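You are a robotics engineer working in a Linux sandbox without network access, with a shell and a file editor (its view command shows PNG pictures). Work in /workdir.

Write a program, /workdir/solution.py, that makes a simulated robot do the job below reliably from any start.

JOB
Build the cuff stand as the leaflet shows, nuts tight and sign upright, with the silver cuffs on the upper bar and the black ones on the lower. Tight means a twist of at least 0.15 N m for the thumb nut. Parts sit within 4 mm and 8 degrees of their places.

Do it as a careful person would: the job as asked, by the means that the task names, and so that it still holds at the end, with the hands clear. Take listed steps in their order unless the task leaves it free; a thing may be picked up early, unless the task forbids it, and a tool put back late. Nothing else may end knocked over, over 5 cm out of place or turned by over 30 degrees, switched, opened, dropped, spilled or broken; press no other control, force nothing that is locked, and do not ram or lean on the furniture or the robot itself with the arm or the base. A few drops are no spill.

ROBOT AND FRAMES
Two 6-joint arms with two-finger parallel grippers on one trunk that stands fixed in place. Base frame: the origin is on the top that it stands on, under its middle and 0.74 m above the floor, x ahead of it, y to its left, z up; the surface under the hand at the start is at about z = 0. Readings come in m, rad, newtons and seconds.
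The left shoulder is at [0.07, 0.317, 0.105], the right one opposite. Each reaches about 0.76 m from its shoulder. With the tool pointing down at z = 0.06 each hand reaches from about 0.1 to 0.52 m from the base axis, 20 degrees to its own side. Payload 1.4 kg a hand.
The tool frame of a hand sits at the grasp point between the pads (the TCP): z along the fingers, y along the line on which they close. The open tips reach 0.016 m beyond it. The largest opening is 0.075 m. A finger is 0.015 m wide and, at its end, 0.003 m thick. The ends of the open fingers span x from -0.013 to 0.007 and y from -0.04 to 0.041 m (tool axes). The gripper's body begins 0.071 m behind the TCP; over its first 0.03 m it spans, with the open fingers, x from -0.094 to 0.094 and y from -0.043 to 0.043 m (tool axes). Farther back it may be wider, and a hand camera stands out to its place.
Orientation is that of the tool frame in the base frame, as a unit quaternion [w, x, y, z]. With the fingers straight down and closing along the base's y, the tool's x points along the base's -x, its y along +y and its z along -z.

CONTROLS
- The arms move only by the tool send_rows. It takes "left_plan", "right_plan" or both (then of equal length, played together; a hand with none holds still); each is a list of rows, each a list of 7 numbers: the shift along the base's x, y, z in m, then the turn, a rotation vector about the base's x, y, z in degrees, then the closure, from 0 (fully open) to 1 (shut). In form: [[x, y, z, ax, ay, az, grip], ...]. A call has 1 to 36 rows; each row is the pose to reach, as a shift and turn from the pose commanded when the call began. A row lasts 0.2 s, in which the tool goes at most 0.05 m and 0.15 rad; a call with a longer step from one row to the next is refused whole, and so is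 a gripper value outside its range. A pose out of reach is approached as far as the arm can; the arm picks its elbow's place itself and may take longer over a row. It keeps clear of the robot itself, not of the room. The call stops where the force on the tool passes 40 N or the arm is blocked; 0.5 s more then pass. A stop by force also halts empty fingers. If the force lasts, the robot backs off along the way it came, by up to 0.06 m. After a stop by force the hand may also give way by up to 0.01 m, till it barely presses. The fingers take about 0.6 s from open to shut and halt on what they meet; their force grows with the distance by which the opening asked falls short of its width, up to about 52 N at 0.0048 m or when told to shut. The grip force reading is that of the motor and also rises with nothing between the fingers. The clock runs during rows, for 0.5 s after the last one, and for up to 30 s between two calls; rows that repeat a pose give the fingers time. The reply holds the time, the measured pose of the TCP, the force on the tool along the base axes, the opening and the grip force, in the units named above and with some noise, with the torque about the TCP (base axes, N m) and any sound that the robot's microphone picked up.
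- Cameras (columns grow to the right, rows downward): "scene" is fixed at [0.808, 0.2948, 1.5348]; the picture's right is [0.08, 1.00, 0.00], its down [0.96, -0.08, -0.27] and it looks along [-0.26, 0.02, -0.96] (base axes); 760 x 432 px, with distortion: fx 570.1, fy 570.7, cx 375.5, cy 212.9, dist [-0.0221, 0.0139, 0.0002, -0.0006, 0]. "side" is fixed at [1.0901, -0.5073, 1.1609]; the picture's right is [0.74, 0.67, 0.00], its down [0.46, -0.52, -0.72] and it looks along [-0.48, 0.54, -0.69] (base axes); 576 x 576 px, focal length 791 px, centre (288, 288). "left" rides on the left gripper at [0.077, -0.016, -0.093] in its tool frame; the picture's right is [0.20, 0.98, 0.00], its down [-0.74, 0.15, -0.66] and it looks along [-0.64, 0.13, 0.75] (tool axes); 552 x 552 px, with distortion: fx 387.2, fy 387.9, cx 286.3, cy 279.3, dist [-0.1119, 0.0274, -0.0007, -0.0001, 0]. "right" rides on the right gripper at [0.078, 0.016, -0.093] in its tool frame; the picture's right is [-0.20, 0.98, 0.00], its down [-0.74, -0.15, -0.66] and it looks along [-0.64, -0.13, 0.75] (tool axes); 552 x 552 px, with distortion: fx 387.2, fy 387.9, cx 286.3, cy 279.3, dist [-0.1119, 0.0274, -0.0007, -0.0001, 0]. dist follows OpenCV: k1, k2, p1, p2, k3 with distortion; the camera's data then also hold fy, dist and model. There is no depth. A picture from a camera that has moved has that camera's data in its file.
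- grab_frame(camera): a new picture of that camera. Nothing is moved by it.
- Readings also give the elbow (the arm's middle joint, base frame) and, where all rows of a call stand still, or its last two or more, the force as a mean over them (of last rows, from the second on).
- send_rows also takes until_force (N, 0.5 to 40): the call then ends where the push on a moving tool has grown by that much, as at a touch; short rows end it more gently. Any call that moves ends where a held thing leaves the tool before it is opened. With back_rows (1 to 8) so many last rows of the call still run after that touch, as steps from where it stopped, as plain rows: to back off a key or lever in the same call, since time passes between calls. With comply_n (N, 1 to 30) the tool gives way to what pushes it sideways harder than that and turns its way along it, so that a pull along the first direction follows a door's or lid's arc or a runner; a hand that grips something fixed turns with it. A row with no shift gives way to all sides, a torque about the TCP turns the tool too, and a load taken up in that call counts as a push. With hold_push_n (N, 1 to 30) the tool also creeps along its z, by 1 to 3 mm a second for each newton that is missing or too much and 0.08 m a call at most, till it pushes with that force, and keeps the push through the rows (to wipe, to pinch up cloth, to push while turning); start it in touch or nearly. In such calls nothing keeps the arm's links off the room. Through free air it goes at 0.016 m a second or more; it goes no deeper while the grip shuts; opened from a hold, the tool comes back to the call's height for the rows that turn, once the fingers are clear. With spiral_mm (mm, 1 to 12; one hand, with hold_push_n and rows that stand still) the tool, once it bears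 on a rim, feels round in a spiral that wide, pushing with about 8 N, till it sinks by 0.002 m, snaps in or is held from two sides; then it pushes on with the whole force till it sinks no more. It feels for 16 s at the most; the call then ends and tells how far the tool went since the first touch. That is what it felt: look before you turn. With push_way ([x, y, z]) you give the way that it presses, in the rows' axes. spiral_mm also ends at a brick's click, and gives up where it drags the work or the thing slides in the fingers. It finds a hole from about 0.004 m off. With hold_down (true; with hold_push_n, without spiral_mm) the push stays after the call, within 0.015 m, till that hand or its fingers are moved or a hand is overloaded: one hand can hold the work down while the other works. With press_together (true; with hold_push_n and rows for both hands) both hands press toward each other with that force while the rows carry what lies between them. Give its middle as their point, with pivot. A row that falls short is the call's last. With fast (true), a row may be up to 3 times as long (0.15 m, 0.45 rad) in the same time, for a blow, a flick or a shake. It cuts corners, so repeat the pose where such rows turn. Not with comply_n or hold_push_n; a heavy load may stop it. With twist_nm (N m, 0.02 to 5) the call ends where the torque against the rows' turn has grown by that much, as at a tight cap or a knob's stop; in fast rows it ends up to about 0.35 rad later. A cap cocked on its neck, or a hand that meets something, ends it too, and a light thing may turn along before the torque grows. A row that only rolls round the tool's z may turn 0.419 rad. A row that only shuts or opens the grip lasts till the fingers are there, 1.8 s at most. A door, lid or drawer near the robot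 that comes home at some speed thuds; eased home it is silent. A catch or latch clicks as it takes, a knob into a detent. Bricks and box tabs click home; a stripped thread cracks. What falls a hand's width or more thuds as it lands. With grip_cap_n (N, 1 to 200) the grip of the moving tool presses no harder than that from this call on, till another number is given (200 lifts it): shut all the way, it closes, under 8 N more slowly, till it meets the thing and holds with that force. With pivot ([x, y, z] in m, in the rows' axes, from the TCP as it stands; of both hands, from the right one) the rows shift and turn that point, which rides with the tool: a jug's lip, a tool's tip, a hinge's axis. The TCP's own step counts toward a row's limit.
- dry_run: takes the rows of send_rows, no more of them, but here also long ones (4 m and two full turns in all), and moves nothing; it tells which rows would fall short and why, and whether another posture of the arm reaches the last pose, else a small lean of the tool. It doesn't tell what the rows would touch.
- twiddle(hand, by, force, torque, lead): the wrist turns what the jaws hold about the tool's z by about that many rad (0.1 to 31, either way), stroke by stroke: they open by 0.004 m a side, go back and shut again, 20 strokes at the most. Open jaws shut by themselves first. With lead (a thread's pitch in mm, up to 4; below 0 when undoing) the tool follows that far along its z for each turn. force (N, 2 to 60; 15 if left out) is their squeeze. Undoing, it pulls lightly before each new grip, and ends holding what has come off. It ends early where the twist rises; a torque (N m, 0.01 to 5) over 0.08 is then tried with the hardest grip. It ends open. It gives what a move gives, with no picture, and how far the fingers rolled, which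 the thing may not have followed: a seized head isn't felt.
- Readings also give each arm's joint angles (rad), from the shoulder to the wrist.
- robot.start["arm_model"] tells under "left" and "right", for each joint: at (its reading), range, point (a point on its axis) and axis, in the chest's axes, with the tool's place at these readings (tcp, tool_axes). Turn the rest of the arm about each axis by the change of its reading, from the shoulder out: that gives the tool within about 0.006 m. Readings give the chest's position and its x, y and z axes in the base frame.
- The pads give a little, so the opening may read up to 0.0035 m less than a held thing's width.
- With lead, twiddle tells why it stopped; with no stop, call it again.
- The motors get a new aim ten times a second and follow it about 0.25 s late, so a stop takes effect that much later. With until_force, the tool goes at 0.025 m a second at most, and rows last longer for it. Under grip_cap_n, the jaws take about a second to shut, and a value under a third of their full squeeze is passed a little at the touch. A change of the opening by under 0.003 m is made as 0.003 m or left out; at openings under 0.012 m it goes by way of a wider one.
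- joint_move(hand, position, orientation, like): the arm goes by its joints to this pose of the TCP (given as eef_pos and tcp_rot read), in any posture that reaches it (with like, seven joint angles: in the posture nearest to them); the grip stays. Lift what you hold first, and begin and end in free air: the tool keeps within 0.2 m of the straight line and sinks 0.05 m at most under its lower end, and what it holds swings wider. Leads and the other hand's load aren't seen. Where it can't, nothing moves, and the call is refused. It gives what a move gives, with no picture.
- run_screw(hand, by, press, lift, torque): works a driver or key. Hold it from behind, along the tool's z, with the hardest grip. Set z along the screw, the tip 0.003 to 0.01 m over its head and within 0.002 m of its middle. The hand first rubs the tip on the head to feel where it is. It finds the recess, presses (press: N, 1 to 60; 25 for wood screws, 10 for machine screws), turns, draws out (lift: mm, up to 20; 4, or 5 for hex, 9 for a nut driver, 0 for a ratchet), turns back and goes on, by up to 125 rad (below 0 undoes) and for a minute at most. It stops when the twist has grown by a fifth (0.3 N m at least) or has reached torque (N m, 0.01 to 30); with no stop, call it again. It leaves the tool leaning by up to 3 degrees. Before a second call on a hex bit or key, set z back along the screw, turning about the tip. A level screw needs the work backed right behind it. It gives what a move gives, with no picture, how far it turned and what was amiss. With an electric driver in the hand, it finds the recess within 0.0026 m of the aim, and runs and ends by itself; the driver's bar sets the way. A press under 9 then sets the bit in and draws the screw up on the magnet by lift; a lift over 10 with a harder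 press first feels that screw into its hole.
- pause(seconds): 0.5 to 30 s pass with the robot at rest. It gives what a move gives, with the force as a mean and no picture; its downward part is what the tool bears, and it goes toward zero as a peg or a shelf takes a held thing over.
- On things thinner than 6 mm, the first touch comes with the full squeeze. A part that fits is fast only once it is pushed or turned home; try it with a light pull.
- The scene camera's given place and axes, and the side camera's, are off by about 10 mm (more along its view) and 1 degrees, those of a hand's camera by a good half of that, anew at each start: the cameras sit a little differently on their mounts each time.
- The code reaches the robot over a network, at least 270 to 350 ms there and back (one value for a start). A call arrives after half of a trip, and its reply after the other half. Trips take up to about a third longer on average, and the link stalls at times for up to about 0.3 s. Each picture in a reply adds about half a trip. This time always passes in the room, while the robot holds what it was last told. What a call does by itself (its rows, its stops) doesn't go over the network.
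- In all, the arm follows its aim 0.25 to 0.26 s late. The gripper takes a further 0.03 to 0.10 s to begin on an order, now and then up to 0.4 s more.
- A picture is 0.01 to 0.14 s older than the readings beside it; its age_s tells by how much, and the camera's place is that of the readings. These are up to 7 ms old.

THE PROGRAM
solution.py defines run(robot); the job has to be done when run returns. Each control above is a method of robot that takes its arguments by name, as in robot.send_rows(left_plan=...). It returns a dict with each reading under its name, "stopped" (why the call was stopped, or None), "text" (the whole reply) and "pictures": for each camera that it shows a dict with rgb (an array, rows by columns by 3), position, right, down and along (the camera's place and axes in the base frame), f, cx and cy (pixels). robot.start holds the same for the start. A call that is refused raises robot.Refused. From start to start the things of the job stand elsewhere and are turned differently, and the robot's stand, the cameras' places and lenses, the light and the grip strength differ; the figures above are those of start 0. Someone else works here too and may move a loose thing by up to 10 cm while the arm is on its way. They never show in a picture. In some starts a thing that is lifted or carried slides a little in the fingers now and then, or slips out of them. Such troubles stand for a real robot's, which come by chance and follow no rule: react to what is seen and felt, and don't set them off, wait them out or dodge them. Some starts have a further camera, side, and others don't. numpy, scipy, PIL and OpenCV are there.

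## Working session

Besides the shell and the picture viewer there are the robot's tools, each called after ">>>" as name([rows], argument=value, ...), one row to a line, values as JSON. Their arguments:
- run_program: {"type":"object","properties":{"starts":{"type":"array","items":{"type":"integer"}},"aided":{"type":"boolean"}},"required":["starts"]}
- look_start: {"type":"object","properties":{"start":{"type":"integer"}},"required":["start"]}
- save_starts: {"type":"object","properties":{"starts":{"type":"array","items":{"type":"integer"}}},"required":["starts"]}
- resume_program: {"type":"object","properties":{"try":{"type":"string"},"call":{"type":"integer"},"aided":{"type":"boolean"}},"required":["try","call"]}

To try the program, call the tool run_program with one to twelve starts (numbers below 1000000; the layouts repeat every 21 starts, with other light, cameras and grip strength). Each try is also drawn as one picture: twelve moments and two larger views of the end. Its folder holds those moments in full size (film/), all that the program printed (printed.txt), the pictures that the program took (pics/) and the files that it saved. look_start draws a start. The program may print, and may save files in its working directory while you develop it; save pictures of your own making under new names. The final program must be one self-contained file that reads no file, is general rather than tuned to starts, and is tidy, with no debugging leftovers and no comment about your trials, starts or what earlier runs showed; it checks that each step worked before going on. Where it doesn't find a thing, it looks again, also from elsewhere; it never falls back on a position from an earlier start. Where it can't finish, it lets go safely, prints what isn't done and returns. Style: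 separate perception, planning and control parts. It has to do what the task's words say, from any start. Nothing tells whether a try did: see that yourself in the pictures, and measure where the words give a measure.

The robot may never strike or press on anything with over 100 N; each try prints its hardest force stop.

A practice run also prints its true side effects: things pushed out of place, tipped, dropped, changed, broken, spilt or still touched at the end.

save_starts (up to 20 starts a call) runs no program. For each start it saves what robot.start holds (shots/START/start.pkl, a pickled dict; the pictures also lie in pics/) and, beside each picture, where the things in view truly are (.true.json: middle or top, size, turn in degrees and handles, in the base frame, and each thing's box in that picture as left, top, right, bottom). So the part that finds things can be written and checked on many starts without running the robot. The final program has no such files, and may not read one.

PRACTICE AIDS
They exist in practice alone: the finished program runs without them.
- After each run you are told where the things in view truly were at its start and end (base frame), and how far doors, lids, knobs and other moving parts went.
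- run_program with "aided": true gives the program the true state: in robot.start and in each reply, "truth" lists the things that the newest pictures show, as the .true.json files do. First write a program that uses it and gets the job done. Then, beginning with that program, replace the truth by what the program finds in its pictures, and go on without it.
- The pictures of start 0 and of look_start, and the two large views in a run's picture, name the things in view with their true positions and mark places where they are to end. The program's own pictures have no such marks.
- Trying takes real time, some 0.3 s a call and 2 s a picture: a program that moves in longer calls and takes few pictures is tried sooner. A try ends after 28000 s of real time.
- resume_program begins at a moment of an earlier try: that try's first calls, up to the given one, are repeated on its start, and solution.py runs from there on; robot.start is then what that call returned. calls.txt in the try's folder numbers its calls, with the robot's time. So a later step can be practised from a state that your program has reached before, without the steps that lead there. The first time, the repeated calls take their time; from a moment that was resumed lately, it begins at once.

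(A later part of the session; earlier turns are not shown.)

```bash
cd /workdir && cat src/d_parts.py src/e_belief.py src/e2_eyes.py
```

```text
from b_arm import *  # dev


# ----------------------------------------------------------------------------------------------
# The parts: their shapes (mm), how they may be held, and where the leaflet puts them
# ----------------------------------------------------------------------------------------------

BOARD_TOP = 0.009
BASE_HEIGHT = 0.026
SLOT_Y, SLOT_DEPTH, SHORT_Y, TALL_Y, HOLE = -63.2, 10, -22.2, 51.95, 14.95
SHORT_BODY, TALL_BODY, TENON, SPIGOT, STUD = 60, 145, 19, 46, 10
BAR_LENGTH, BAR_WIDTH, NUT_HEIGHT, THREAD, PITCH = 228, 46, 12.2, 6.5, 1
CUFF_LENGTH, CUFF_WIDTH, CUFF_BORE, CUFF_GAP, CUFF_PLACE = 45, 65, 59, 24 * DEG, 56


def turns(axes, angles):
    """A stack of poses, turned about the axes by the angles."""
    T = np.tile(np.eye(4), (len(angles), 1, 1))
    T[:, :3, :3] = Rotation.from_rotvec(np.asarray(axes) * np.asarray(angles)[:, None]).as_matrix()
    return T


def shifts(x=0.0, y=0.0, z=0.0):
    """A stack of poses, shifted by so many mm."""
    offsets = np.stack(np.broadcast_arrays(x, y, z), axis=-1) * MM
    T = np.tile(np.eye(4), offsets.shape[:-1] + (1, 1))
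    T[..., :3, 3] = offsets
    return T


def pinch(random, count, tilt, depths):
    """Tool poses that pinch the origin along y from above, tilted about y by up to so many degrees."""
    depth = random.uniform(*depths, count)
    return (turns(Z, np.pi * random.integers(2, size=count)) @ turns(Y, random.uniform(-tilt, tilt, count) * DEG)
            @ turn(Y, np.pi) @ shifts(x=4.5 - 0.42 * depth, z=-depth))


def dip(tilt, offset):
    """The tool's pose, tilted by so many degrees, with the fingertips' corners offset mm from the origin."""
    return shift(x=-offset * MM) @ turn(Y, (180 - tilt) * DEG) @ shift(x=-0.007, z=-0.0155)


class Kind:
    """A sort of part. Its z is up once it is fitted."""
    weight = 0.0
    squeeze = 30
    flat = False                # whether the pads hold it by flat faces
    blur = spread(0.15, 0.1)    # the least error of its pose in one picture
    play = spread(0.5, 2)       # how loosely it sits at its place
    twins = [pose()]            # the turns that leave it the same
    rest = None                 # its pose when it lies on a level top at the origin
    stances = [pose()]          # from there, the poses that look alike from afar
    askew = []                  # from there, the poses in which it may be let go if the hand cannot lay it level

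    def grasps(self, random, count, rough):
        """Tool poses in the part's axes, the width held, and how much each is to be avoided.

        Rough grasps are good enough for shifting the part, though not for fitting it."""
        raise NotImplementedError


class Board(Kind):
    shape = Shape([box(840, 340, (-9, 0))], spacing=8)


class Holder(Kind):
    shape = Shape([box(60, 40, (0, 14))])
    rest = pose()


class Base(Kind):
    shape = Shape([box(200, 156, (-26, 0))], rectangle(0, SHORT_Y, HOLE, HOLE, 0) + rectangle(0, TALL_Y, HOLE, HOLE, 0)
                  + rectangle(0, SLOT_Y, 82, 4.2, 0), 3)
    balls = np.array([(x, y, -24, 2) for x in np.linspace(-98, 98, 13) for y in np.linspace(-76, 76, 10)]) * MM
    weight, squeeze = 0.75, 200
    blur = spread(0.1, 0.03)
    rest = shift(z=BASE_HEIGHT)
    stances = [pose(), turn(Z, np.pi)]
    hole_grasps = [(shift(y=(SHORT_Y + TALL_Y) / 2 * MM) @ turn(Z, side) @ dip(tilt, offset), cost)
                   for tilt, offset, cost in ((38, 1, 0), (28, 3, 1), (18, 4.5, 2.5)) for side in (0, np.pi)]
    hooks = [shift(y=SHORT_Y * MM) @ turn(Z, k * np.pi / 2) @ dip(38, 1) for k in range(4)]


class Sign(Kind):
    shape = Shape([box(80, 3, 45.3, 0.9)])
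    balls = np.array([(x, 0, z, 2) for x in np.linspace(-38, 38, 9) for z in (-20.5, -10, 0, 10, 20.5)]) * MM
    twins = [pose(), turn(Z, np.pi)]
    weight, flat = 0.015, True
    play = spread((0.7, 1, 0.3), (3, 0.3, 0.6))

    def grasps(self, random, count, rough):
        x, z = random.uniform(-25, 25, count), random.uniform(3, 14, count)
        G = shifts(x=x, z=z) @ pinch(random, count, 60, (4, 9))
        return G, np.full(count, 3 * MM), (x / 25) ** 2 + 1 + G[:, 2, 2]


class Post(Kind):
    twins = [turn(Z, k * np.pi / 2) for k in range(4)]
    squeeze, flat = 200, True
    play = spread(0.3, 2)

    def __init__(self, body):
        self.body, top = body, body + SPIGOT
        self.shape = Shape([prism(4, [(-TENON, 11.5), (2.85 - TENON, 14.1), (0, 14.1)]), box(20, 20, (0, body), 1.05),
                            prism(4, [(body, 10.05), (top - 5, 10.05), (top, 5.5)]),
                            prism(16, [(top, 5.4), (top + STUD - 0.8, 5.4), (top + STUD, 4)])], spacing=1.2)
        self.balls = np.array([(0, 0, z, 10 if 10 <= z <= body - 10 else 7)
                               for z in range(7 - TENON, top + STUD, 8)]) * MM
        self.weight = 0.03 + 0.0003 * body
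        self.rest = shift(z=0.01) @ turn(Y, np.pi / 2) @ shift(z=-body / 2 * MM)

    def grasps(self, random, count, rough):
        z = random.uniform(12, self.body - 7, count)
        G = (shifts(z=z) @ turns(Z, np.pi / 2 * random.integers(4, size=count)) @ turn(Y, np.pi / 2)
             @ pinch(random, count, 50, (6, 11)))
        return G, np.full(count, 20 * MM), ((z - 45) / 30) ** 2


class Bar(Kind):
    shape = Shape([box(34, BAR_WIDTH, BAR_WIDTH, 1.3), prism(48, [(-114, 33), (-106.2, 45), (106.2, 45), (114, 33)], 0)],
                  2 * (rectangle(0, 0, 11.3, 11.3, 23) + rectangle(0, 0, 11.3, 11.3, -23, -1)))
    balls = np.array([(x, 0, 0, 23) for x in np.linspace(-95, 95, 15)]) * MM
    twins = [pose(), turn(Z, np.pi), turn(X, np.pi), turn(Y, np.pi)]
    weight, squeeze = 0.15, 50
    play = spread(0.5, (1, 1, 4))
    rest = shift(z=0.023)
    stances = list(turns(X, np.array([0, -14, 14, -30, 30, 90]) * DEG))

    def grasps(self, random, count, rough):
        on_block = random.random(count) < (0.1 if rough else 0.4)
        x = random.choice([-1, 1], count) * random.uniform(29, 85 if rough else 40, count)
        x = np.where(on_block, random.uniform(-5, 5, count), x)
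        roll = np.where(on_block, np.pi / 2 * random.integers(4, size=count), random.uniform(-np.pi, np.pi, count))
        G = (shifts(x=x) @ turns(X, roll) @ shifts(z=on_block * random.uniform(0, 12, count))
             @ pinch(random, count, 42, (2, 10)))
        return G, np.full(count, BAR_WIDTH * MM), (x / 30) ** 2


class Nut(Kind):
    shape = Shape([prism(24, [(-6.1, 23.7), (6.1, 23.7)])], circle(6.55, 6.1) + circle(6.55, -6.1, -1), 1.5)
    balls = np.array([(6 * np.cos(a), 6 * np.sin(a), 0, 6) for a in np.arange(6) * np.pi / 3]) * MM
    twins = [turn(Z, k * np.pi / 12) @ flip for flip in (pose(), turn(X, np.pi)) for k in range(24)]
    weight = 0.04
    play = spread((0.4, 0.4, 0.8), (1, 1, 0.1))
    rest = shift(z=0.006)
    askew = list(turns(X, np.array([12, 24]) * DEG))

    def grasps(self, random, count, rough):
        G = (turns(X, np.pi * random.integers(2, size=count)) @ turns(Z, random.uniform(0, np.pi, count))
             @ shifts(z=random.uniform(1, 3, count)) @ pinch(random, count, 75 if rough else 42, (8, 12)))
        return G, np.full(count, 24 * MM), 0 * G[:, 0, 0]


class Cuff(Kind):
    twins = [pose(), turn(Z, np.pi)]
    weight, squeeze = 0.06, 25
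    blur = spread(0.8, 1)
    play = spread((2, 1.5, 0.7), (4, 2, 2))
    rest = shift(z=CUFF_WIDTH / 2 * np.cos(CUFF_GAP) * MM)
    stances = list(turns(Z, np.array([0, -30, 30, -60, 60, 90]) * DEG))
    askew = [*turns(Y, np.array([-10, 10]) * DEG), *turns(X, np.array([-15, 15, -70, 70]) * DEG)]

    def __init__(self):
        self.shape = Ring(CUFF_LENGTH - 1, CUFF_WIDTH, CUFF_BORE, CUFF_GAP)
        self.balls = np.array([(*(x * X + (CUFF_WIDTH + CUFF_BORE) / 4 * way), 1.5)
                               for x in (-21, 0, 21) for way in self.shape.ways]) * MM

    def grasps(self, random, count, rough):
        by_rims = rough & (random.random(count) < 0.3)
        x = random.uniform(-8, 8, count)
        roll = random.uniform(-50, 50, count) + 180 * rough * random.integers(2, size=count)
        across = shifts(x=x) @ turns(X, roll * DEG) @ pinch(random, count, 80, (3, 9))
        rims = (turns(X, random.uniform(-130, 130, count) * DEG) @ shifts(z=(CUFF_WIDTH + CUFF_BORE) / 4)
                @ turn(Z, np.pi / 2) @ pinch(random, count, 30, (-6, 1)))
        return (np.where(by_rims[:, None, None], rims, across), np.where(by_rims, CUFF_LENGTH, CUFF_WIDTH) * MM,
                np.where(by_rims, 2.0, (x / 12) ** 2))


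BOARD, HOLDER, BASE, SIGN, BAR, NUT = Board(), Holder(), Base(), Sign(), Bar(), Nut()
SHORT_POST, TALL_POST, SILVER_CUFF, BLACK_CUFF = Post(SHORT_BODY), Post(TALL_BODY), Cuff(), Cuff()

STOCK = [('base', BASE), ('bar', BAR), ('bar', BAR), ('tall post', TALL_POST), ('short post', SHORT_POST),
         ('black cuff', BLACK_CUFF), ('black cuff', BLACK_CUFF), ('silver cuff', SILVER_CUFF),
         ('silver cuff', SILVER_CUFF), ("sign's holder", HOLDER), ('nut', NUT), ('nut', NUT)]

Step = namedtuple('Step', 'name kind seat way')


def from_above(travel, y=0.0, z=0.0):
    """A way down onto a place: well over it, just before the parts meet, half on, home."""
    return shifts(y=y, z=z + np.array([travel + 14, travel + 3, travel / 2, 0]))


def onto_stud(body):
    """A nut's way down to the start of the thread, and a first turn on it."""
    way = from_above(STUD - THREAD, z=body + BAR_WIDTH + THREAD + NUT_HEIGHT / 2)
    return np.concatenate([way, way[-1] @ turns(Z, np.array([-20, -40, -60]) * DEG)])


def from_end(side):
    """A cuff's way along a bar: off its end, just before it, half on, at its place, hanging."""
    clear = (BAR_LENGTH + CUFF_LENGTH) / 2
    return shifts(x=side * np.array([clear + 20, clear + 6, clear - 40, CUFF_PLACE, CUFF_PLACE]),
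                  z=np.array([0, 0, 0, 0, (BAR_WIDTH - CUFF_BORE) / 2]))


INTO_HOLDER = from_above(9, z=27.5)
LEAFLET = [
    Step('sign', SIGN, 'base', from_above(SLOT_DEPTH, SLOT_Y, 22.5 - SLOT_DEPTH)),
    Step('short post', SHORT_POST, 'base', from_above(TENON, SHORT_Y)),
    Step('tall post', TALL_POST, 'base', from_above(TENON, TALL_Y)),
    Step('lower bar', BAR, 'short post', from_above(SPIGOT + STUD, z=SHORT_BODY + BAR_WIDTH / 2)),
    Step('upper bar', BAR, 'tall post', from_above(SPIGOT + STUD, z=TALL_BODY + BAR_WIDTH / 2)),
    Step('lower nut', NUT, 'short post', onto_stud(SHORT_BODY)),
    Step('upper nut', NUT, 'tall post', onto_stud(TALL_BODY)),
    Step('first silver cuff', SILVER_CUFF, 'upper bar', from_end(1)),
    Step('second silver cuff', SILVER_CUFF, 'upper bar', from_end(-1)),
    Step('first black cuff', BLACK_CUFF, 'lower bar', from_end(1)),
    Step('second black cuff', BLACK_CUFF, 'lower bar', from_end(-1)),
]
from c_vision import *  # dev


# ----------------------------------------------------------------------------------------------
# Perception: one Kalman filter over the arm's errors, the cameras' places and the things' poses
# ----------------------------------------------------------------------------------------------

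def adjoint(T):
    """Carries a small motion from a pose's own axes to those that the pose is given in."""
    A = np.kron(np.eye(2), T[:3, :3])
    A[:3, 3:] = np.cross(T[:3, 3], T[:3, :3].T).T
    return A


def level_spread(T, shifts_mm, turns_deg):
    """Like spread, but given along the world's axes for a thing at T."""
    A = np.kron(np.eye(2), T[:3, :3].T)
    return A @ spread(shifts_mm, turns_deg) @ A.T


class Frame:
    """A pose, with its small motion for a change in each of the filter's unknowns."""

    def __init__(self, T, gain):
        self.T, self.gain = T, gain

    def __matmul__(self, other):
        T, gain = (other.T, other.gain) if isinstance(other, Frame) else (other, 0)
        return Frame(self.T @ T, adjoint(inverse(T)) @ self.gain + gain)

    def inverse(self):
        return Frame(inverse(self.T), -adjoint(self.T) @ self.gain)


MISSING, SIGHTED, SURE = range(3)

LEAFLET_CORNER = Shape([box((-200, 0), 600, (0, 300))], spacing=500)
TRUNK = Shape([prism(12, [(0, 100), (90, 100)]), prism(12, [(0, 50), (900, 50)])], spacing=500)
FOOT_PLATE = Shape([box((-40, 45), 204, (0, 8)), prism(12, [(0, 100), (60, 100)])], spacing=500)
OTHER_ARM = Shape([box((-110, 400), 150, (-300, 130))], spacing=500)


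class Body:
    """Something with a pose of its own, which is given in its parent's axes or the world's."""

    def __init__(self, name, kind, slot):
        self.name, self.kind, self.slot = name, kind, slot
        self.T = self.parent = self.sighting = None
        self.state = MISSING

    @property
    def placed(self):
        return self.T is not None and (self.parent is None or self.parent.slot is None or self.parent.placed)


class Belief:
    OFFSET_DOUBT = np.array([1.5, 1.5, 1.5, 2.5, 2.5, 2.5]) * DEG
    FLEX = np.array([0, 0.05, 0.05, 0.4, 0.4, 0.4]) * DEG
    PLAY = np.array([0, 0, 0, 0.1, 0.1, 0.1]) * DEG
    WOBBLE = np.array([0.08, 0.05, 0.06, 0.12, 0.12, 0.12]) * DEG

    def __init__(self, arm, posture, other_hand):
        self.arm, self.posture, self.opening, self.load = arm, posture, FULL_OPENING, 0.0
        self.other_hand = other_hand
        self.errors = np.array([np.zeros(6), self.FLEX, self.PLAY, np.zeros(6)])
        self.P = np.diag(np.r_[self.OFFSET_DOUBT, 0.7 * self.FLEX, 0.8 * self.PLAY, self.WOBBLE] ** 2)
        self.bodies = []
        self.hand = Body('hand', None, None)
        self.foot, self.camera, self.scene = self.add('foot'), self.add('hand camera'), self.add('scene camera')
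        self.board, self.sign = self.add('board', BOARD), self.add('sign', SIGN)
        self.stock = [self.add(name, kind) for name, kind in STOCK]
        self.base, self.holder = (next(body for body in self.stock if body.kind is kind) for kind in (BASE, HOLDER))
        self.place(self.foot, pose(arm.foot), spread((8, 5, 3), (0.5, 0.8, 0.3)))
        self.place(self.camera, CAMERA_MOUNT, spread((3, 4, 5.5), 0.4), self.hand)
        self.place(self.sign, INTO_HOLDER[-1], spread((2, 0.7, 0.4), (2, 0.3, 0.5)), self.holder)

    def add(self, name, kind=None):
        body = Body(name, kind, slice(len(self.P), len(self.P) + 6))
        self.P = np.pad(self.P, (0, 6))
        self.bodies.append(body)
        return body

    def things(self):
        return [body for body in self.bodies if body.kind and body.placed]

    def fixtures(self):
        """Shapes and poses of what is to be kept clear of besides: the leaflet behind the board, and the robot."""
        placed = [(TRUNK, pose()), (FOOT_PLATE, pose(self.arm.foot)), (OTHER_ARM, self.other_hand)]
        if self.board.T is not None:
            corners = carry(self.board.T, BOARD.shape.corners)
            rear, edge = corners[:, 0].min(), max(corners[:, 1].mean() + 0.03, self.arm.foot[1] + 0.1)
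            placed.append((LEAFLET_CORNER, shift(rear - 0.01, edge + 0.3) @ turn(Y, -27 * DEG)))
        return placed

    def place(self, body, T, covariance, parent=None, state=SURE):
        """Forgets all about the body and starts from this pose."""
        body.T, body.parent, body.state, body.sighting = T, parent, state, None
        self.P[body.slot], self.P[:, body.slot] = 0, 0
        self.loosen(body, covariance)

    def loosen(self, body, covariance):
        self.P[body.slot, body.slot] += covariance

    def attach(self, body, parent, stance=pose()):
        """From now on the body moves with that parent, or with nothing; it may be given another stance."""
        frame = (self.frame(body) if parent is None else self.between(parent, body)) @ stance
        change = np.eye(len(self.P))
        change[body.slot] = frame.gain
        self.P = change @ self.P @ change.T
        body.T, body.parent = frame.T, parent

    def arrive(self, posture):
        """A new reading of the joints; the more a joint has turned, the less its wobble is known."""
        turned = np.abs(posture - self.posture)
        kept = np.r_[np.ones(18), np.exp(-turned / 0.05 - turned.max() / 0.3), np.ones(len(self.P) - 24)]
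        self.P *= np.outer(kept, kept)
        self.P[18:24, 18:24] += np.diag(self.WOBBLE ** 2 * (1 - kept[18:24] ** 2))
        self.errors[3] *= kept[18:24]
        self.posture = posture

    def _error_terms(self, postures):
        torques = self.arm.weight_torques(postures, self.load)
        return np.stack([np.ones_like(torques), torques, np.tanh(torques / 0.05), np.ones_like(torques)], axis=-2)

    def true_postures(self, readings):
        return readings + (self._error_terms(readings) * self.errors).sum(-2)

    def readings_for(self, postures):
        guess = 2 * postures - self.true_postures(postures)
        return guess + postures - self.true_postures(guess)

    @property
    def stand(self):
        """Carries the arm's own axes to the world's."""
        return self.foot.T @ pose(-self.arm.foot)

    def frame(self, body):
        gain = np.zeros((6, len(self.P)))
        if body is self.hand:
            tools = self.arm.forward(self.true_postures(self.posture) + 1e-5 * np.eye(7, 6, -1))
            joints = np.array([motion_between(tools[0], T) / 1e-5 for T in tools[1:]]).T
            gain[:, :24] = np.hstack([joints * terms for terms in self._error_terms(self.posture)])
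            return self.frame(self.foot) @ pose(-self.arm.foot) @ Frame(tools[0], gain)
        gain[:, body.slot] = np.eye(6)
        own = Frame(body.T, gain)
        return own if body.parent is None else self.frame(body.parent) @ own

    def between(self, origin, body):
        return self.frame(origin).inverse() @ self.frame(body)

    def where(self, body):
        if body is self.hand:
            return self.stand @ self.arm.forward(self.true_postures(self.posture))
        return body.T if body.parent is None else self.where(body.parent) @ body.T

    def doubt(self, frame):
        return frame.gain @ self.P @ frame.gain.T

    def spot_doubt(self, body, origin=None):
        """How far the body's origin may be off, in the world or from another body."""
        frame = self.frame(body) if origin is None else self.between(origin, body)
        return np.sqrt(np.trace(self.doubt(frame)[:3, :3]))

    def observe(self, frame, T, information):
        """Takes in that the frame is at T, as surely as the information matrix says."""
        weight = information @ np.linalg.inv(np.eye(6) + self.doubt(frame) @ information)
        blend_in = self.P @ frame.gain.T @ weight
        change = blend_in @ motion_between(frame.T, T)
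        self.P = self.P - blend_in @ frame.gain @ self.P
        self.P = (self.P + self.P.T) / 2
        self.errors += change[:24].reshape(4, 6)
        for body in self.bodies:
            if body.T is not None:
                body.T = nudged(body.T, change[body.slot])
from e_belief import *  # dev


# ----------------------------------------------------------------------------------------------
# Perception: what the hand camera tells about things whose places are roughly known
# ----------------------------------------------------------------------------------------------

def plausible(expected, T, covariance):
    off = motion_between(expected, T)
    return off @ np.linalg.solve(covariance, off) < 20


def floored(information, covariance):
    """The information that is left when a further error is reckoned with."""
    return information @ np.linalg.inv(np.eye(6) + covariance @ information)


class Eyes:
    def __init__(self, robot, belief):
        self.robot, self.belief = robot, belief
        self.picture = self.hand = self.fingers = None

    def snap(self):
        belief = self.belief
        self.picture = Picture(self.robot.grab_frame(camera='left')['pictures']['left'])
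        belief.arrive(belief.arm.backward(self.picture.given_pose @ inverse(CAMERA_MOUNT)))
        self.hand, self.fingers = hand_shape(belief.opening)

    def screens(self, body):
        """What may hide the body, in the camera's axes."""
        belief = self.belief
        eye = inverse(belief.where(belief.camera))
        others = [(other.kind.shape, eye @ belief.where(other), 0.7 * MM) for other in belief.things()
                  if other is not body and other.kind is not BOARD]
        return [(self.hand, inverse(belief.camera.T), 0.8 * MM), *others]

    def share_in_view(self, body):
        """How much of the body's edges should show in the picture."""
        T, shape = self.belief.between(self.belief.camera, body).T, body.kind.shape
        if not self.picture.contains(self.picture.project(carry(T, shape.points))).any():
            return 0.0
        shown = len(Sight(self.picture, shape, T, self.screens(body)).points)
        return shown / max(len(shape.seen_from(inverse(T)[:3, 3])), 1)

    def see_fingers(self):
        frame = self.belief.between(self.belief.camera, self.belief.hand)
        match = match_edges(self.picture, self.fingers, frame.T, self.belief.doubt(frame) + spread(0.3, 0.1))
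        note('fingers', match, frame)  # dev
        if match.share > 0.6:
            self.belief.observe(frame, match.T, floored(match.information, spread(0.1, 0.03)))

    def see(self, body, slack=None):
        """Whether the body shows about where it is believed to be; if so, the belief is sharpened.

        Slack is the covariance of a move that it may have made since it was last seen."""
        belief, kind, screens = self.belief, body.kind, self.screens(body)
        frame = belief.between(belief.camera, body)
        doubt = 2 * belief.doubt(frame) + spread(0.5, 0.2)
        match, moved = match_edges(self.picture, kind.shape, frame.T, doubt, screens), 0
        if slack is not None:
            other = match_edges(self.picture, kind.shape, frame.T, doubt + slack, screens)
            off = motion_between(frame.T, other.T)
            surprise = off @ floored(other.information, doubt) @ off
            if surprise > 12 and (other.share > match.share + 0.04 or not plausible(frame.T, match.T, doubt)):
                note('(tight)', match, frame)  # dev
                match, moved = other, slack
        seen = match.share > 0.55 and match.count > 15 and plausible(frame.T, match.T, doubt + moved)
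        note(body.name, match, frame, seen, belief)  # dev
        if seen:
            blur = kind.blur + (spread(0.3, 0.8) if body.parent is belief.hand else 0)
            belief.loosen(body, moved)
            belief.observe(frame, match.T, floored(match.information, blur))
        return seen

    def see_lying(self, body):
        """The same for a loose thing, which may lie tilted on an edge."""
        return self.see(body, level_spread(self.belief.where(body), (4, 4, 7), (14, 14, 6)))

    def recognise(self, body):
        """The same for a thing that was only sighted from afar, and may lie in any of its stances."""
        belief, kind, screens = self.belief, body.kind, self.screens(body)

        def merit(k):
            frame = belief.between(belief.camera, body) @ kind.stances[k]
            slack = level_spread(belief.where(body) @ kind.stances[k], (2, 2, 4), (7, 7, 2))
            match = match_edges(self.picture, kind.shape, frame.T, 2 * belief.doubt(frame) + slack, screens)
            note('(stance %d)' % k, match, frame)  # dev
            off = motion_between(frame.T, match.T)[3:]
            return match.share - 0.15 * np.linalg.norm(off) - 0.04 * apart(pose(), kind.stances[k])[1]

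        if len(kind.stances) > 1 and not any(other.parent is body for other in belief.things()):
            belief.attach(body, body.parent, kind.stances[max(range(len(kind.stances)), key=merit)])
        return self.see_lying(body)


def note(name, match, frame, seen=None, belief=None):  # dev
    K = np.repeat([1000, 57.3], 3)  # dev
    print('      see', name, seen, 'share %.2f n %d' % (match.share, match.count), 'off', np.round(motion_between(frame.T, match.T) * K, 1), '' if belief is None else 'sd %s' % np.round(np.sqrt(np.diag(belief.doubt(frame))) * K, 1))  # dev
```

```bash
cd /workdir && cat src/e3_finding.py src/g_control.py
```

```text
from e2_eyes import *  # dev


# ----------------------------------------------------------------------------------------------
# Perception: finding things anywhere on the table by their colours, in a picture from above
# ----------------------------------------------------------------------------------------------

# Brightness, redness and yellowness against the board's (logarithms), and how much each varies.
MATERIALS = {
    'board': ((-0.1, 0.0, 0.0), (0.3, 0.045, 0.05)),
    'pale wood': ((0.05, 0.19, 0.16), (0.25, 0.05, 0.06)),
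    'dark wood': ((-0.35, 0.4, 0.2), (0.3, 0.07, 0.08)),
    'velvet': ((-0.47, 0.88, -0.2), (0.4, 0.2, 0.13)),
    'brass': ((-0.15, 0.23, 0.54), (0.45, 0.06, 0.14)),
    'glare': ((0.6, 0.08, 0.1), (0.15, 0.07, 0.2)),
    'black': ((-0.8, 0.1, -0.02), (0.25, 0.05, 0.06)),
    'silver': ((-0.1, 0.1, -0.01), (0.25, 0.04, 0.06)),
}
GLOSSY = ('brass', 'pale wood')

# How a kind looks from above as it lies. Patches are (material, weight, x range, y range in mm) at that height;
# the look repeats after period degrees, tells the turn to within doubt degrees, and a clear score is not chance.
Look = namedtuple('Look', 'height period doubt clear patches')


def post_look(body):
    half = body / 2
    return Look(0.018, 360, 4, 0.66, [('dark wood', 1, (-half, half), (-9, 9)),
                                      ('brass', 0.5, (half + 2, half + SPIGOT + 4), (-4, 4))])


LOOKS = {
    BASE: Look(0.026, 180, 2.5, 0.66, [('dark wood', 1, (-99, 99), (-77, 77))]),
    BAR: Look(0.03, 180, 3, 0.66, [('velvet', 1, (-112, -19), (-22, 22)), ('velvet', 1, (19, 112), (-22, 22)),
                                   ('dark wood', 0.3, (-15, 15), (-22, 22))]),
    TALL_POST: post_look(TALL_BODY),
    SHORT_POST: post_look(SHORT_BODY),
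    BLACK_CUFF: Look(0.04, 180, 12, 0.5, [('black', 1, (-22, 22), (-31, 31))]),
    SILVER_CUFF: Look(0.04, 180, 12, 0.45, [('silver', 1, (-22, 22), (-31, 31))]),
    HOLDER: Look(0.014, 180, 8, 0.33, [('pale wood', 1, (-29, 29), (-19, 19))]),
    NUT: Look(0.012, 1, 0.1, 0.5, [('brass', 1, (-10, 10), (-10, 10))]),
}
Find = namedtuple('Find', 'score T')


class Overview:
    """A picture, laid out as a map of the table that tells of each spot what it seems made of."""
    CELL, CORNER, CELLS = 0.0025, np.array([0.0, -0.3]), (310, 530)

    def __init__(self, picture, camera):
        self.camera = camera
        self.picture = picture.shrunk(min(1.0, camera[2, 3] / picture.focal[0] / 0.002), picture.rgb)
        red, green, blue = np.moveaxis(np.log(cv2.GaussianBlur(self.picture.rgb, (0, 0), 1.0) + 8), 2, 0)
        self.tones = np.dstack([(red + green + blue) / 3, red - green, green - blue])
        self.open = np.ones(red.shape, np.float32)
        self.spots = self.CORNER + self.CELL * np.moveaxis(np.indices(self.CELLS), 0, 2)
        self.shares = {}

    def pixels(self, points):
        return self.picture.project(carry(inverse(self.camera), points))

    def plan(self, image, z):
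        """An image of the picture's size as a map of the level z, with zeros out of view."""
        pixels = self.pixels(np.dstack([self.spots, np.full(self.CELLS, z)]))
        return np.float32(sample(image, pixels) * self.picture.contains(pixels, 0))

    def stencil(self, xs, ys, yaw, radius, grow=0):
        """How much of each cell about the origin a turned rectangle (mm) covers."""
        cell = self.CELL / MM
        u, v = np.indices((2 * int(radius / cell) + 1,) * 2) - int(radius / cell)
        x, y = cell * (u * np.cos(yaw) + v * np.sin(yaw)), cell * (v * np.cos(yaw) - u * np.sin(yaw))
        inside = np.min([x - xs[0], xs[1] - x, y - ys[0], ys[1] - y], axis=0) + grow
        return np.float32(np.clip(inside / cell + 0.5, 0, 1))

    def peak(self, scores, yaws):
        k, i, j = np.unravel_index(scores.argmax(), scores.shape)
        return Find(scores[k, i, j], shift(*self.spots[i, j]) @ turn(Z, yaws[k]))

    def find_board(self):
        """The rectangle that is greenest against its surroundings."""
        seen, redness = self.plan(self.open, BOARD_TOP), self.plan(self.tones[..., 1], BOARD_TOP)
        least = np.percentile(redness[seen > 0.5], 8)
        green = np.float32(np.clip(1 - (redness - least) / 0.07, -1, 1) * seen)
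        yaws, scores = np.arange(75, 105.1, 0.75) * DEG, []
        for yaw in yaws:
            inner, outer = (self.stencil((-414, 414), (-164, 164), yaw, 490, grow) for grow in (0, 25))
            rim = outer - inner
            scores.append(cv2.filter2D(green, -1, inner / inner.sum() - rim / rim.sum(), borderType=cv2.BORDER_CONSTANT))
        best = self.peak(np.array(scores) / 2, yaws)
        return best._replace(T=shift(z=BOARD_TOP) @ best.T)

    def hide(self, outlines, margin=0.0):
        """Leaves out of account what lies within each set of points."""
        for points in outlines:
            ahead = carry(inverse(self.camera), points)
            if (ahead[:, 2] > 0.02).all():
                hull = cv2.convexHull(np.int32(np.round(self.picture.project(ahead))))
                cv2.fillConvexPoly(self.open, hull, 0)
                cv2.polylines(self.open, [hull], True, 0, 1 + round(2 * margin * self.picture.focal[0] / ahead[:, 2].mean()))

    def sort_colours(self, board):
        """Tells the materials apart by their colours against the board's; False if too little of it shows."""
        spots = self.pixels(carry(board, np.mgrid[-0.4:0.4:0.01, -0.15:0.15:0.01, :1].reshape(3, -1).T))
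        spots = spots[self.picture.contains(spots) & (sample(self.open, spots) > 0.5)]
        if len(spots) < 60:
            return False
        tones = sample(self.tones, spots)
        tones = self.tones - np.median(tones[tones[:, 1] < np.percentile(tones[:, 1], 15) + 0.05], axis=0)
        grey = np.log(self.picture.rgb.mean(2) + 8)
        grain = np.sqrt(cv2.GaussianBlur((grey - cv2.GaussianBlur(grey, (0, 0), 1.3)) ** 2, (0, 0), 1.5))
        likely = {name: (1 + (((tones - mean) / deviation) ** 2).sum(2) / 6) ** -4.5
                  for name, (mean, deviation) in MATERIALS.items()}
        total = sum(likely.values()) + 0.01
        self.shares = {name: np.float32((likely[name] + (name in GLOSSY) * likely['glare']) / total) for name in likely}
        for name in ('black', 'silver'):
            self.shares[name] *= np.clip(grain / 0.06 - 0.7, 0, 1)
        return True

    def scores(self, kind, yaws):
        """For each turn and spot, how well the kind's patches are filled, less what spills round them."""
        look = LOOKS[kind]
        radius = max(np.hypot(np.abs(xs).max(), np.abs(ys).max()) for _, _, xs, ys in look.patches) + 14
        weight = sum(patch[1] for patch in look.patches)
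        scores = np.zeros((len(yaws), *self.CELLS), np.float32)
        for material in sorted({patch[0] for patch in look.patches}):
            plan = self.plan(self.shares[material] * self.open, BOARD_TOP + look.height)
            patches = [patch[1:] for patch in look.patches if patch[0] == material]
            for k, yaw in enumerate(yaws):
                inner, near, far = ([self.stencil(xs, ys, yaw, radius, grow) for _, xs, ys in patches]
                                    for grow in (0, 3, 12))
                rim = np.max(far, axis=0) - np.max(near, axis=0)
                kernel = sum(share * (area / area.sum() - rim / rim.sum()) for (share, _, _), area in zip(patches, inner))
                scores[k] += cv2.filter2D(plan, -1, kernel / weight, borderType=cv2.BORDER_CONSTANT)
        return scores

    def find(self, kind, board, shunned):
        """The likeliest pose of such a thing on or beside the board, away from the shunned places."""
        yaws = np.arange(0, LOOKS[kind].period, 5 if kind.shape.radius > 0.1 else 10) * DEG
        beyond = -0.015 if kind is HOLDER else 0.13  # the holder has the table's colour
        allowed = (np.abs((self.spots - board[:2, 3]) @ board[:2, :2]) < BOARD.shape.corners.max(0)[:2] + beyond).all(2)
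        for place in shunned:
            allowed &= np.linalg.norm(self.spots - place[:2], axis=2) > 0.02
        score, T = self.peak(self.scores(kind, yaws) * allowed, yaws)
        return Find(score, shift(z=BOARD_TOP) @ T @ kind.rest)

    def find_again(self, kind, T):
        """The best find close to a pose, or None if a thing there would be partly hidden."""
        pixels = self.pixels(carry(T, kind.shape.points))
        if (sample(self.open, pixels) * self.picture.contains(pixels)).mean() < 0.97:
            return None
        lying = T @ inverse(kind.rest)
        yaws = [heading(lying[:3, 0])]
        near = np.linalg.norm(self.spots - lying[:2, 3], axis=2) < 0.03
        score, T = self.peak(np.where(near, self.scores(kind, yaws), -1), yaws)
        return Find(score, shift(z=BOARD_TOP) @ T @ kind.rest)


class Scout:
    """Keeps stock of the loose things, with the scene camera and the hand camera."""
    BALL = unit(np.array(list(itertools.product((-1, 0, 1), repeat=3))))

    def __init__(self, robot, belief):
        self.robot, self.belief = robot, belief
        self.mistakes = []
        belief.place(belief.scene, Picture(robot.start['pictures']['scene']).given_pose, spread((8, 8, 12), 0.8))

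    def scene_picture(self):
        return Picture(self.robot.grab_frame(camera='scene')['pictures']['scene'])

    def overview(self, picture, camera, leave_out):
        """The picture's map without the robot and the bodies to leave out; None if it shows too little."""
        belief = self.belief
        view = Overview(picture, belief.where(camera))
        links, thick = belief.arm.link_balls(belief.true_postures(belief.posture))
        hand = carry(belief.where(belief.hand), np.vstack([PALM_BALLS[:, :3], opened_fingers(belief.opening)]))
        centres, radii = np.vstack([carry(belief.stand, links), hand]), np.r_[thick, PALM_BALLS[:, 3], FINGER_BALLS[:, 3]]
        view.hide(centres[:, None] + radii[:, None, None] * self.BALL, 0.012 if camera is belief.scene else 0.003)
        if belief.board.state == MISSING:
            board = view.find_board()
            note_find('board', board)  # dev
            if board.score < 0.3:
                return None
            self.sight(belief.board, board.T, camera, 1)
        view.hide(carry(T, solid.corners) for shape, T in belief.fixtures() for solid in shape.solids)
        for body in leave_out:
            self.hide(view, body)
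        return view if view.sort_colours(belief.board.T) else None

    def hide(self, view, body):
        view.hide([carry(self.belief.where(body), solid.corners) for solid in body.kind.shape.solids], 0.003)

    def sight(self, body, T, camera, turn_doubt):
        """Takes in that the camera shows the body lying at T, which is as uncertain as the camera's own place."""
        belief = self.belief
        belief.place(body, T, level_spread(T, (100, 100, 0.3), (0.25, 0.25, turn_doubt)), state=SIGHTED)
        frame = belief.between(camera, body)
        ray, information = unit(inverse(frame.T)[:3, 3]), np.zeros((6, 6))
        information[:3, :3] = (np.eye(3) - np.outer(ray, ray)) / 0.004 ** 2
        belief.observe(frame, frame.T, information)

    def missing(self):
        return [body for body in self.belief.stock if body.state == MISSING]

    def search(self, picture, camera, strictness=1.0):
        """Looks in the picture for each thing that is missing."""
        belief = self.belief
        known = [body for body in belief.things() if body.state != MISSING and body is not belief.board]
        view = self.overview(picture, camera, known) if self.missing() else None
        for body in self.missing() if view else []:
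            look = LOOKS[body.kind]
            find = view.find(body.kind, belief.board.T, [place for kind, place in self.mistakes if kind is body.kind])
            note_find(body.name, find)  # dev
            if find.score > strictness * look.clear:
                self.sight(body, find.T, camera, look.doubt)
                self.hide(view, body)

    def give_up_on(self, body):
        """The body is not where it was thought to be. Only the base, with all on it, is still kept clear of."""
        belief = self.belief
        self.mistakes.append((body.kind, belief.where(body)[:3, 3]))
        belief.attach(body, None)
        body.state, body.T = MISSING, body.T if body is belief.base else None

    def notice_moves(self):
        """Looks with the scene camera whether loose things have been moved, and if so, where to."""
        belief, picture, moved = self.belief, self.scene_picture(), []
        riders = [body for body in belief.things() if body.parent not in (None, belief.holder)]
        view = self.overview(picture, belief.scene, riders)
        for body in belief.stock if view else []:
            find = body.state == SURE and body.parent is None and view.find_again(body.kind, body.T)
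            if find:
                before, body.sighting = body.sighting or Find(LOOKS[body.kind].clear, body.T), find
                if find.score < 0.6 * before.score or np.linalg.norm((find.T - before.T)[:2, 3]) > 0.013:
                    print('   MOVED?', body.name, round(before.score, 2), round(find.score, 2), (find.T - before.T)[:2, 3] * 1000)  # dev
                    body.state, self.mistakes = MISSING, []
                    moved.append(body)
        if moved:
            self.search(picture, belief.scene)
        for body in moved:
            body.state = SIGHTED


def note_find(name, find):  # dev
    print('      find', name, '%.2f' % find.score, np.round(find.T[:2, 3], 3), round(heading(find.T[:3, 0]) / DEG))  # dev
from f_planning import *  # dev
VERBOSE = True  # dev


# ----------------------------------------------------------------------------------------------
# Control: rows for the left hand. Postures and poses are the true ones, as the belief has them
# ----------------------------------------------------------------------------------------------

def read_pose(reply, side='left'):
    return pose(reply[f'{side}_eef_pos'], Rotation.from_quat(np.roll(reply[f'{side}_tcp_rot'], -1)).as_matrix())


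class Hand:
    ROW_SHIFT, ROW_TURN, MOST_ROWS = 0.045, 0.14, 36
    SOFTNESS = 1 / np.array([300, 300, 300, 13, 13, 13])

    def __init__(self, robot, belief):
        self.robot, self.belief, self.arm = robot, belief, belief.arm
        self._read(robot.start)
        self._take_measured_pose()
        self.asked_opening, self.squeeze = belief.opening, 200

    def _read(self, reply):
        self.reply = reply
        self.belief.arrive(self.arm.backward(read_pose(reply)))
        self.belief.opening = reply['left_width']

    def _take_measured_pose(self):
        self.aim, self.target, self.trim = read_pose(self.reply), self.belief.posture, np.zeros(6)

    @property
    def T(self):
        return self.belief.where(self.belief.hand)

    @property
    def wanted(self):
        """The pose that the tool was last sent to."""
        return self.belief.stand @ self.arm.forward(self.belief.true_postures(self.target))

    @property
    def posture(self):
        return self.belief.true_postures(self.belief.posture)

    def posture_for(self, T):
        return self.arm.backward(inverse(self.belief.stand) @ T)

    def play(self, readings, opening=None, push=0.0, midway=False):
        """One row for each posture, given as the joints are to read it. The fingers move first, or midway."""
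        openings = np.full(len(readings), self.asked_opening)
        if opening not in (None, self.asked_opening):
            if not midway:
                readings, openings = [self.target, *readings], np.r_[opening, openings]
            openings[max(len(readings) // 2 - 1, 0) * midway:] = self.asked_opening = opening
        readings, closures = np.array(readings), np.clip(1 - openings / FULL_OPENING, 0, 1)
        load = self.belief.load - push / 9.81
        sag = self.SOFTNESS * (self.arm.weight_torques(readings, load) - self.arm.weight_torques(readings, 0))
        aims = self.arm.forward(readings + self.trim - sag)
        for first in range(0, len(aims), self.MOST_ROWS):
            part = slice(first, first + self.MOST_ROWS)
            rows = [[*(T[:3, 3] - self.aim[:3, 3]), *rotation_vector(T[:3, :3] @ self.aim[:3, :3].T) / DEG, closure]
                    for T, closure in zip(aims[part], closures[part])]
            try:
                reply = self.robot.send_rows(left_plan=np.array(rows).tolist(), grip_cap_n=self.squeeze)
            except self.robot.Refused as refusal:
                raise Trouble(f'a move was refused ({refusal})') from None
            self._read(reply)
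            if VERBOSE: print('     >', len(rows), 'rows t', reply['time'], 'trail', np.round(motion_between(self.arm.forward(readings[part][-1]), read_pose(reply))[:3] @ read_pose(reply)[:3, :3].T * 1000, 1), np.round((self.belief.posture - readings[part][-1]) / DEG, 1), 'F', reply['left_contact_force'], 'T', reply['left_torque'], 'w', reply['left_width'], reply['left_grip_force'], *[l for l in reply['text'].split('\n') if not l.startswith(('left_', 'right_', 'chest', 'time', 'left joints allow'))])  # dev
            self.aim, self.target = aims[part][-1], readings[part][-1]
            if reply['stopped'] or 'as far as the arm can' in reply['text']:
                self._take_measured_pose()
                raise Trouble(f"the arm was stopped ({reply['stopped'] or 'out of reach'})")

    def paced(self, corners, pace):
        """Rows that lead through these postures, starting and ending gently."""
        fine = np.vstack([corners[0], *(np.linspace(a, b, int(np.abs(b - a).max() / 0.01) + 2)[1:]
                                        for a, b in zip(corners, corners[1:]))])
        tools = self.arm.forward(fine)
        moved = np.linalg.norm(np.diff(tools[:, :3, 3], axis=0), axis=1)
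        turned = np.linalg.norm(np.diff(tools[:, :3, :3], axis=0), axis=(1, 2)) / np.sqrt(2)
        way = np.r_[0, np.cumsum(np.maximum(moved / self.ROW_SHIFT, turned / self.ROW_TURN) / pace + 1e-9)]
        count = int(way[-1] + 2.7)
        speeds = np.minimum(np.minimum(np.arange(count), np.arange(count)[::-1]) * 0.4 + 0.4, 1)
        marks = np.cumsum(speeds) / speeds.sum() * way[-1]
        return np.stack([np.interp(marks, way, joint) for joint in fine.T], axis=1)

    def follow(self, postures, pace=0.95, opening=None):
        """Moves straight in the joints' space from posture to posture, slowing down at each."""
        corners = [self.target, *self.belief.readings_for(np.array(postures))]
        self.play(np.vstack([self.paced(pair, pace) for pair in zip(corners, corners[1:])]), opening, midway=True)

    def line(self, *poses, pace=0.3, opening=None, push=0.0):
        """Moves the tool along straight lines through the poses."""
        steps = [blend(A, B, share) for A, B in zip((self.wanted, *poses), poses) for share in np.linspace(0, 1, 7)[1:]]
        postures = self.posture_for(np.array(steps))
        if np.isnan(postures).any():
            raise Trouble('a pose is out of reach')
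        self.play(self.paced([self.target, *self.belief.readings_for(postures)], pace), opening, push)

    def learn_trim(self, share=0.6):
        """In free air: from now on, lead the soft joints by a share of what they trail."""
        self.trim = np.clip(self.trim + share * (self.target - self.belief.posture), -0.05, 0.05)

    def settle(self, T, within=0.9 * MM, tries=3):
        """Brings the tool to the pose in free air."""
        self.line(T)
        for _ in range(tries):
            distance, angle = apart(self.T, T)
            if distance < within and angle < within / 0.08:
                break
            self.learn_trim(0.7)
            self.line(T)

    def grip(self, opening, squeeze=200):
        self.squeeze = squeeze
        self.play([self.target], opening)
```

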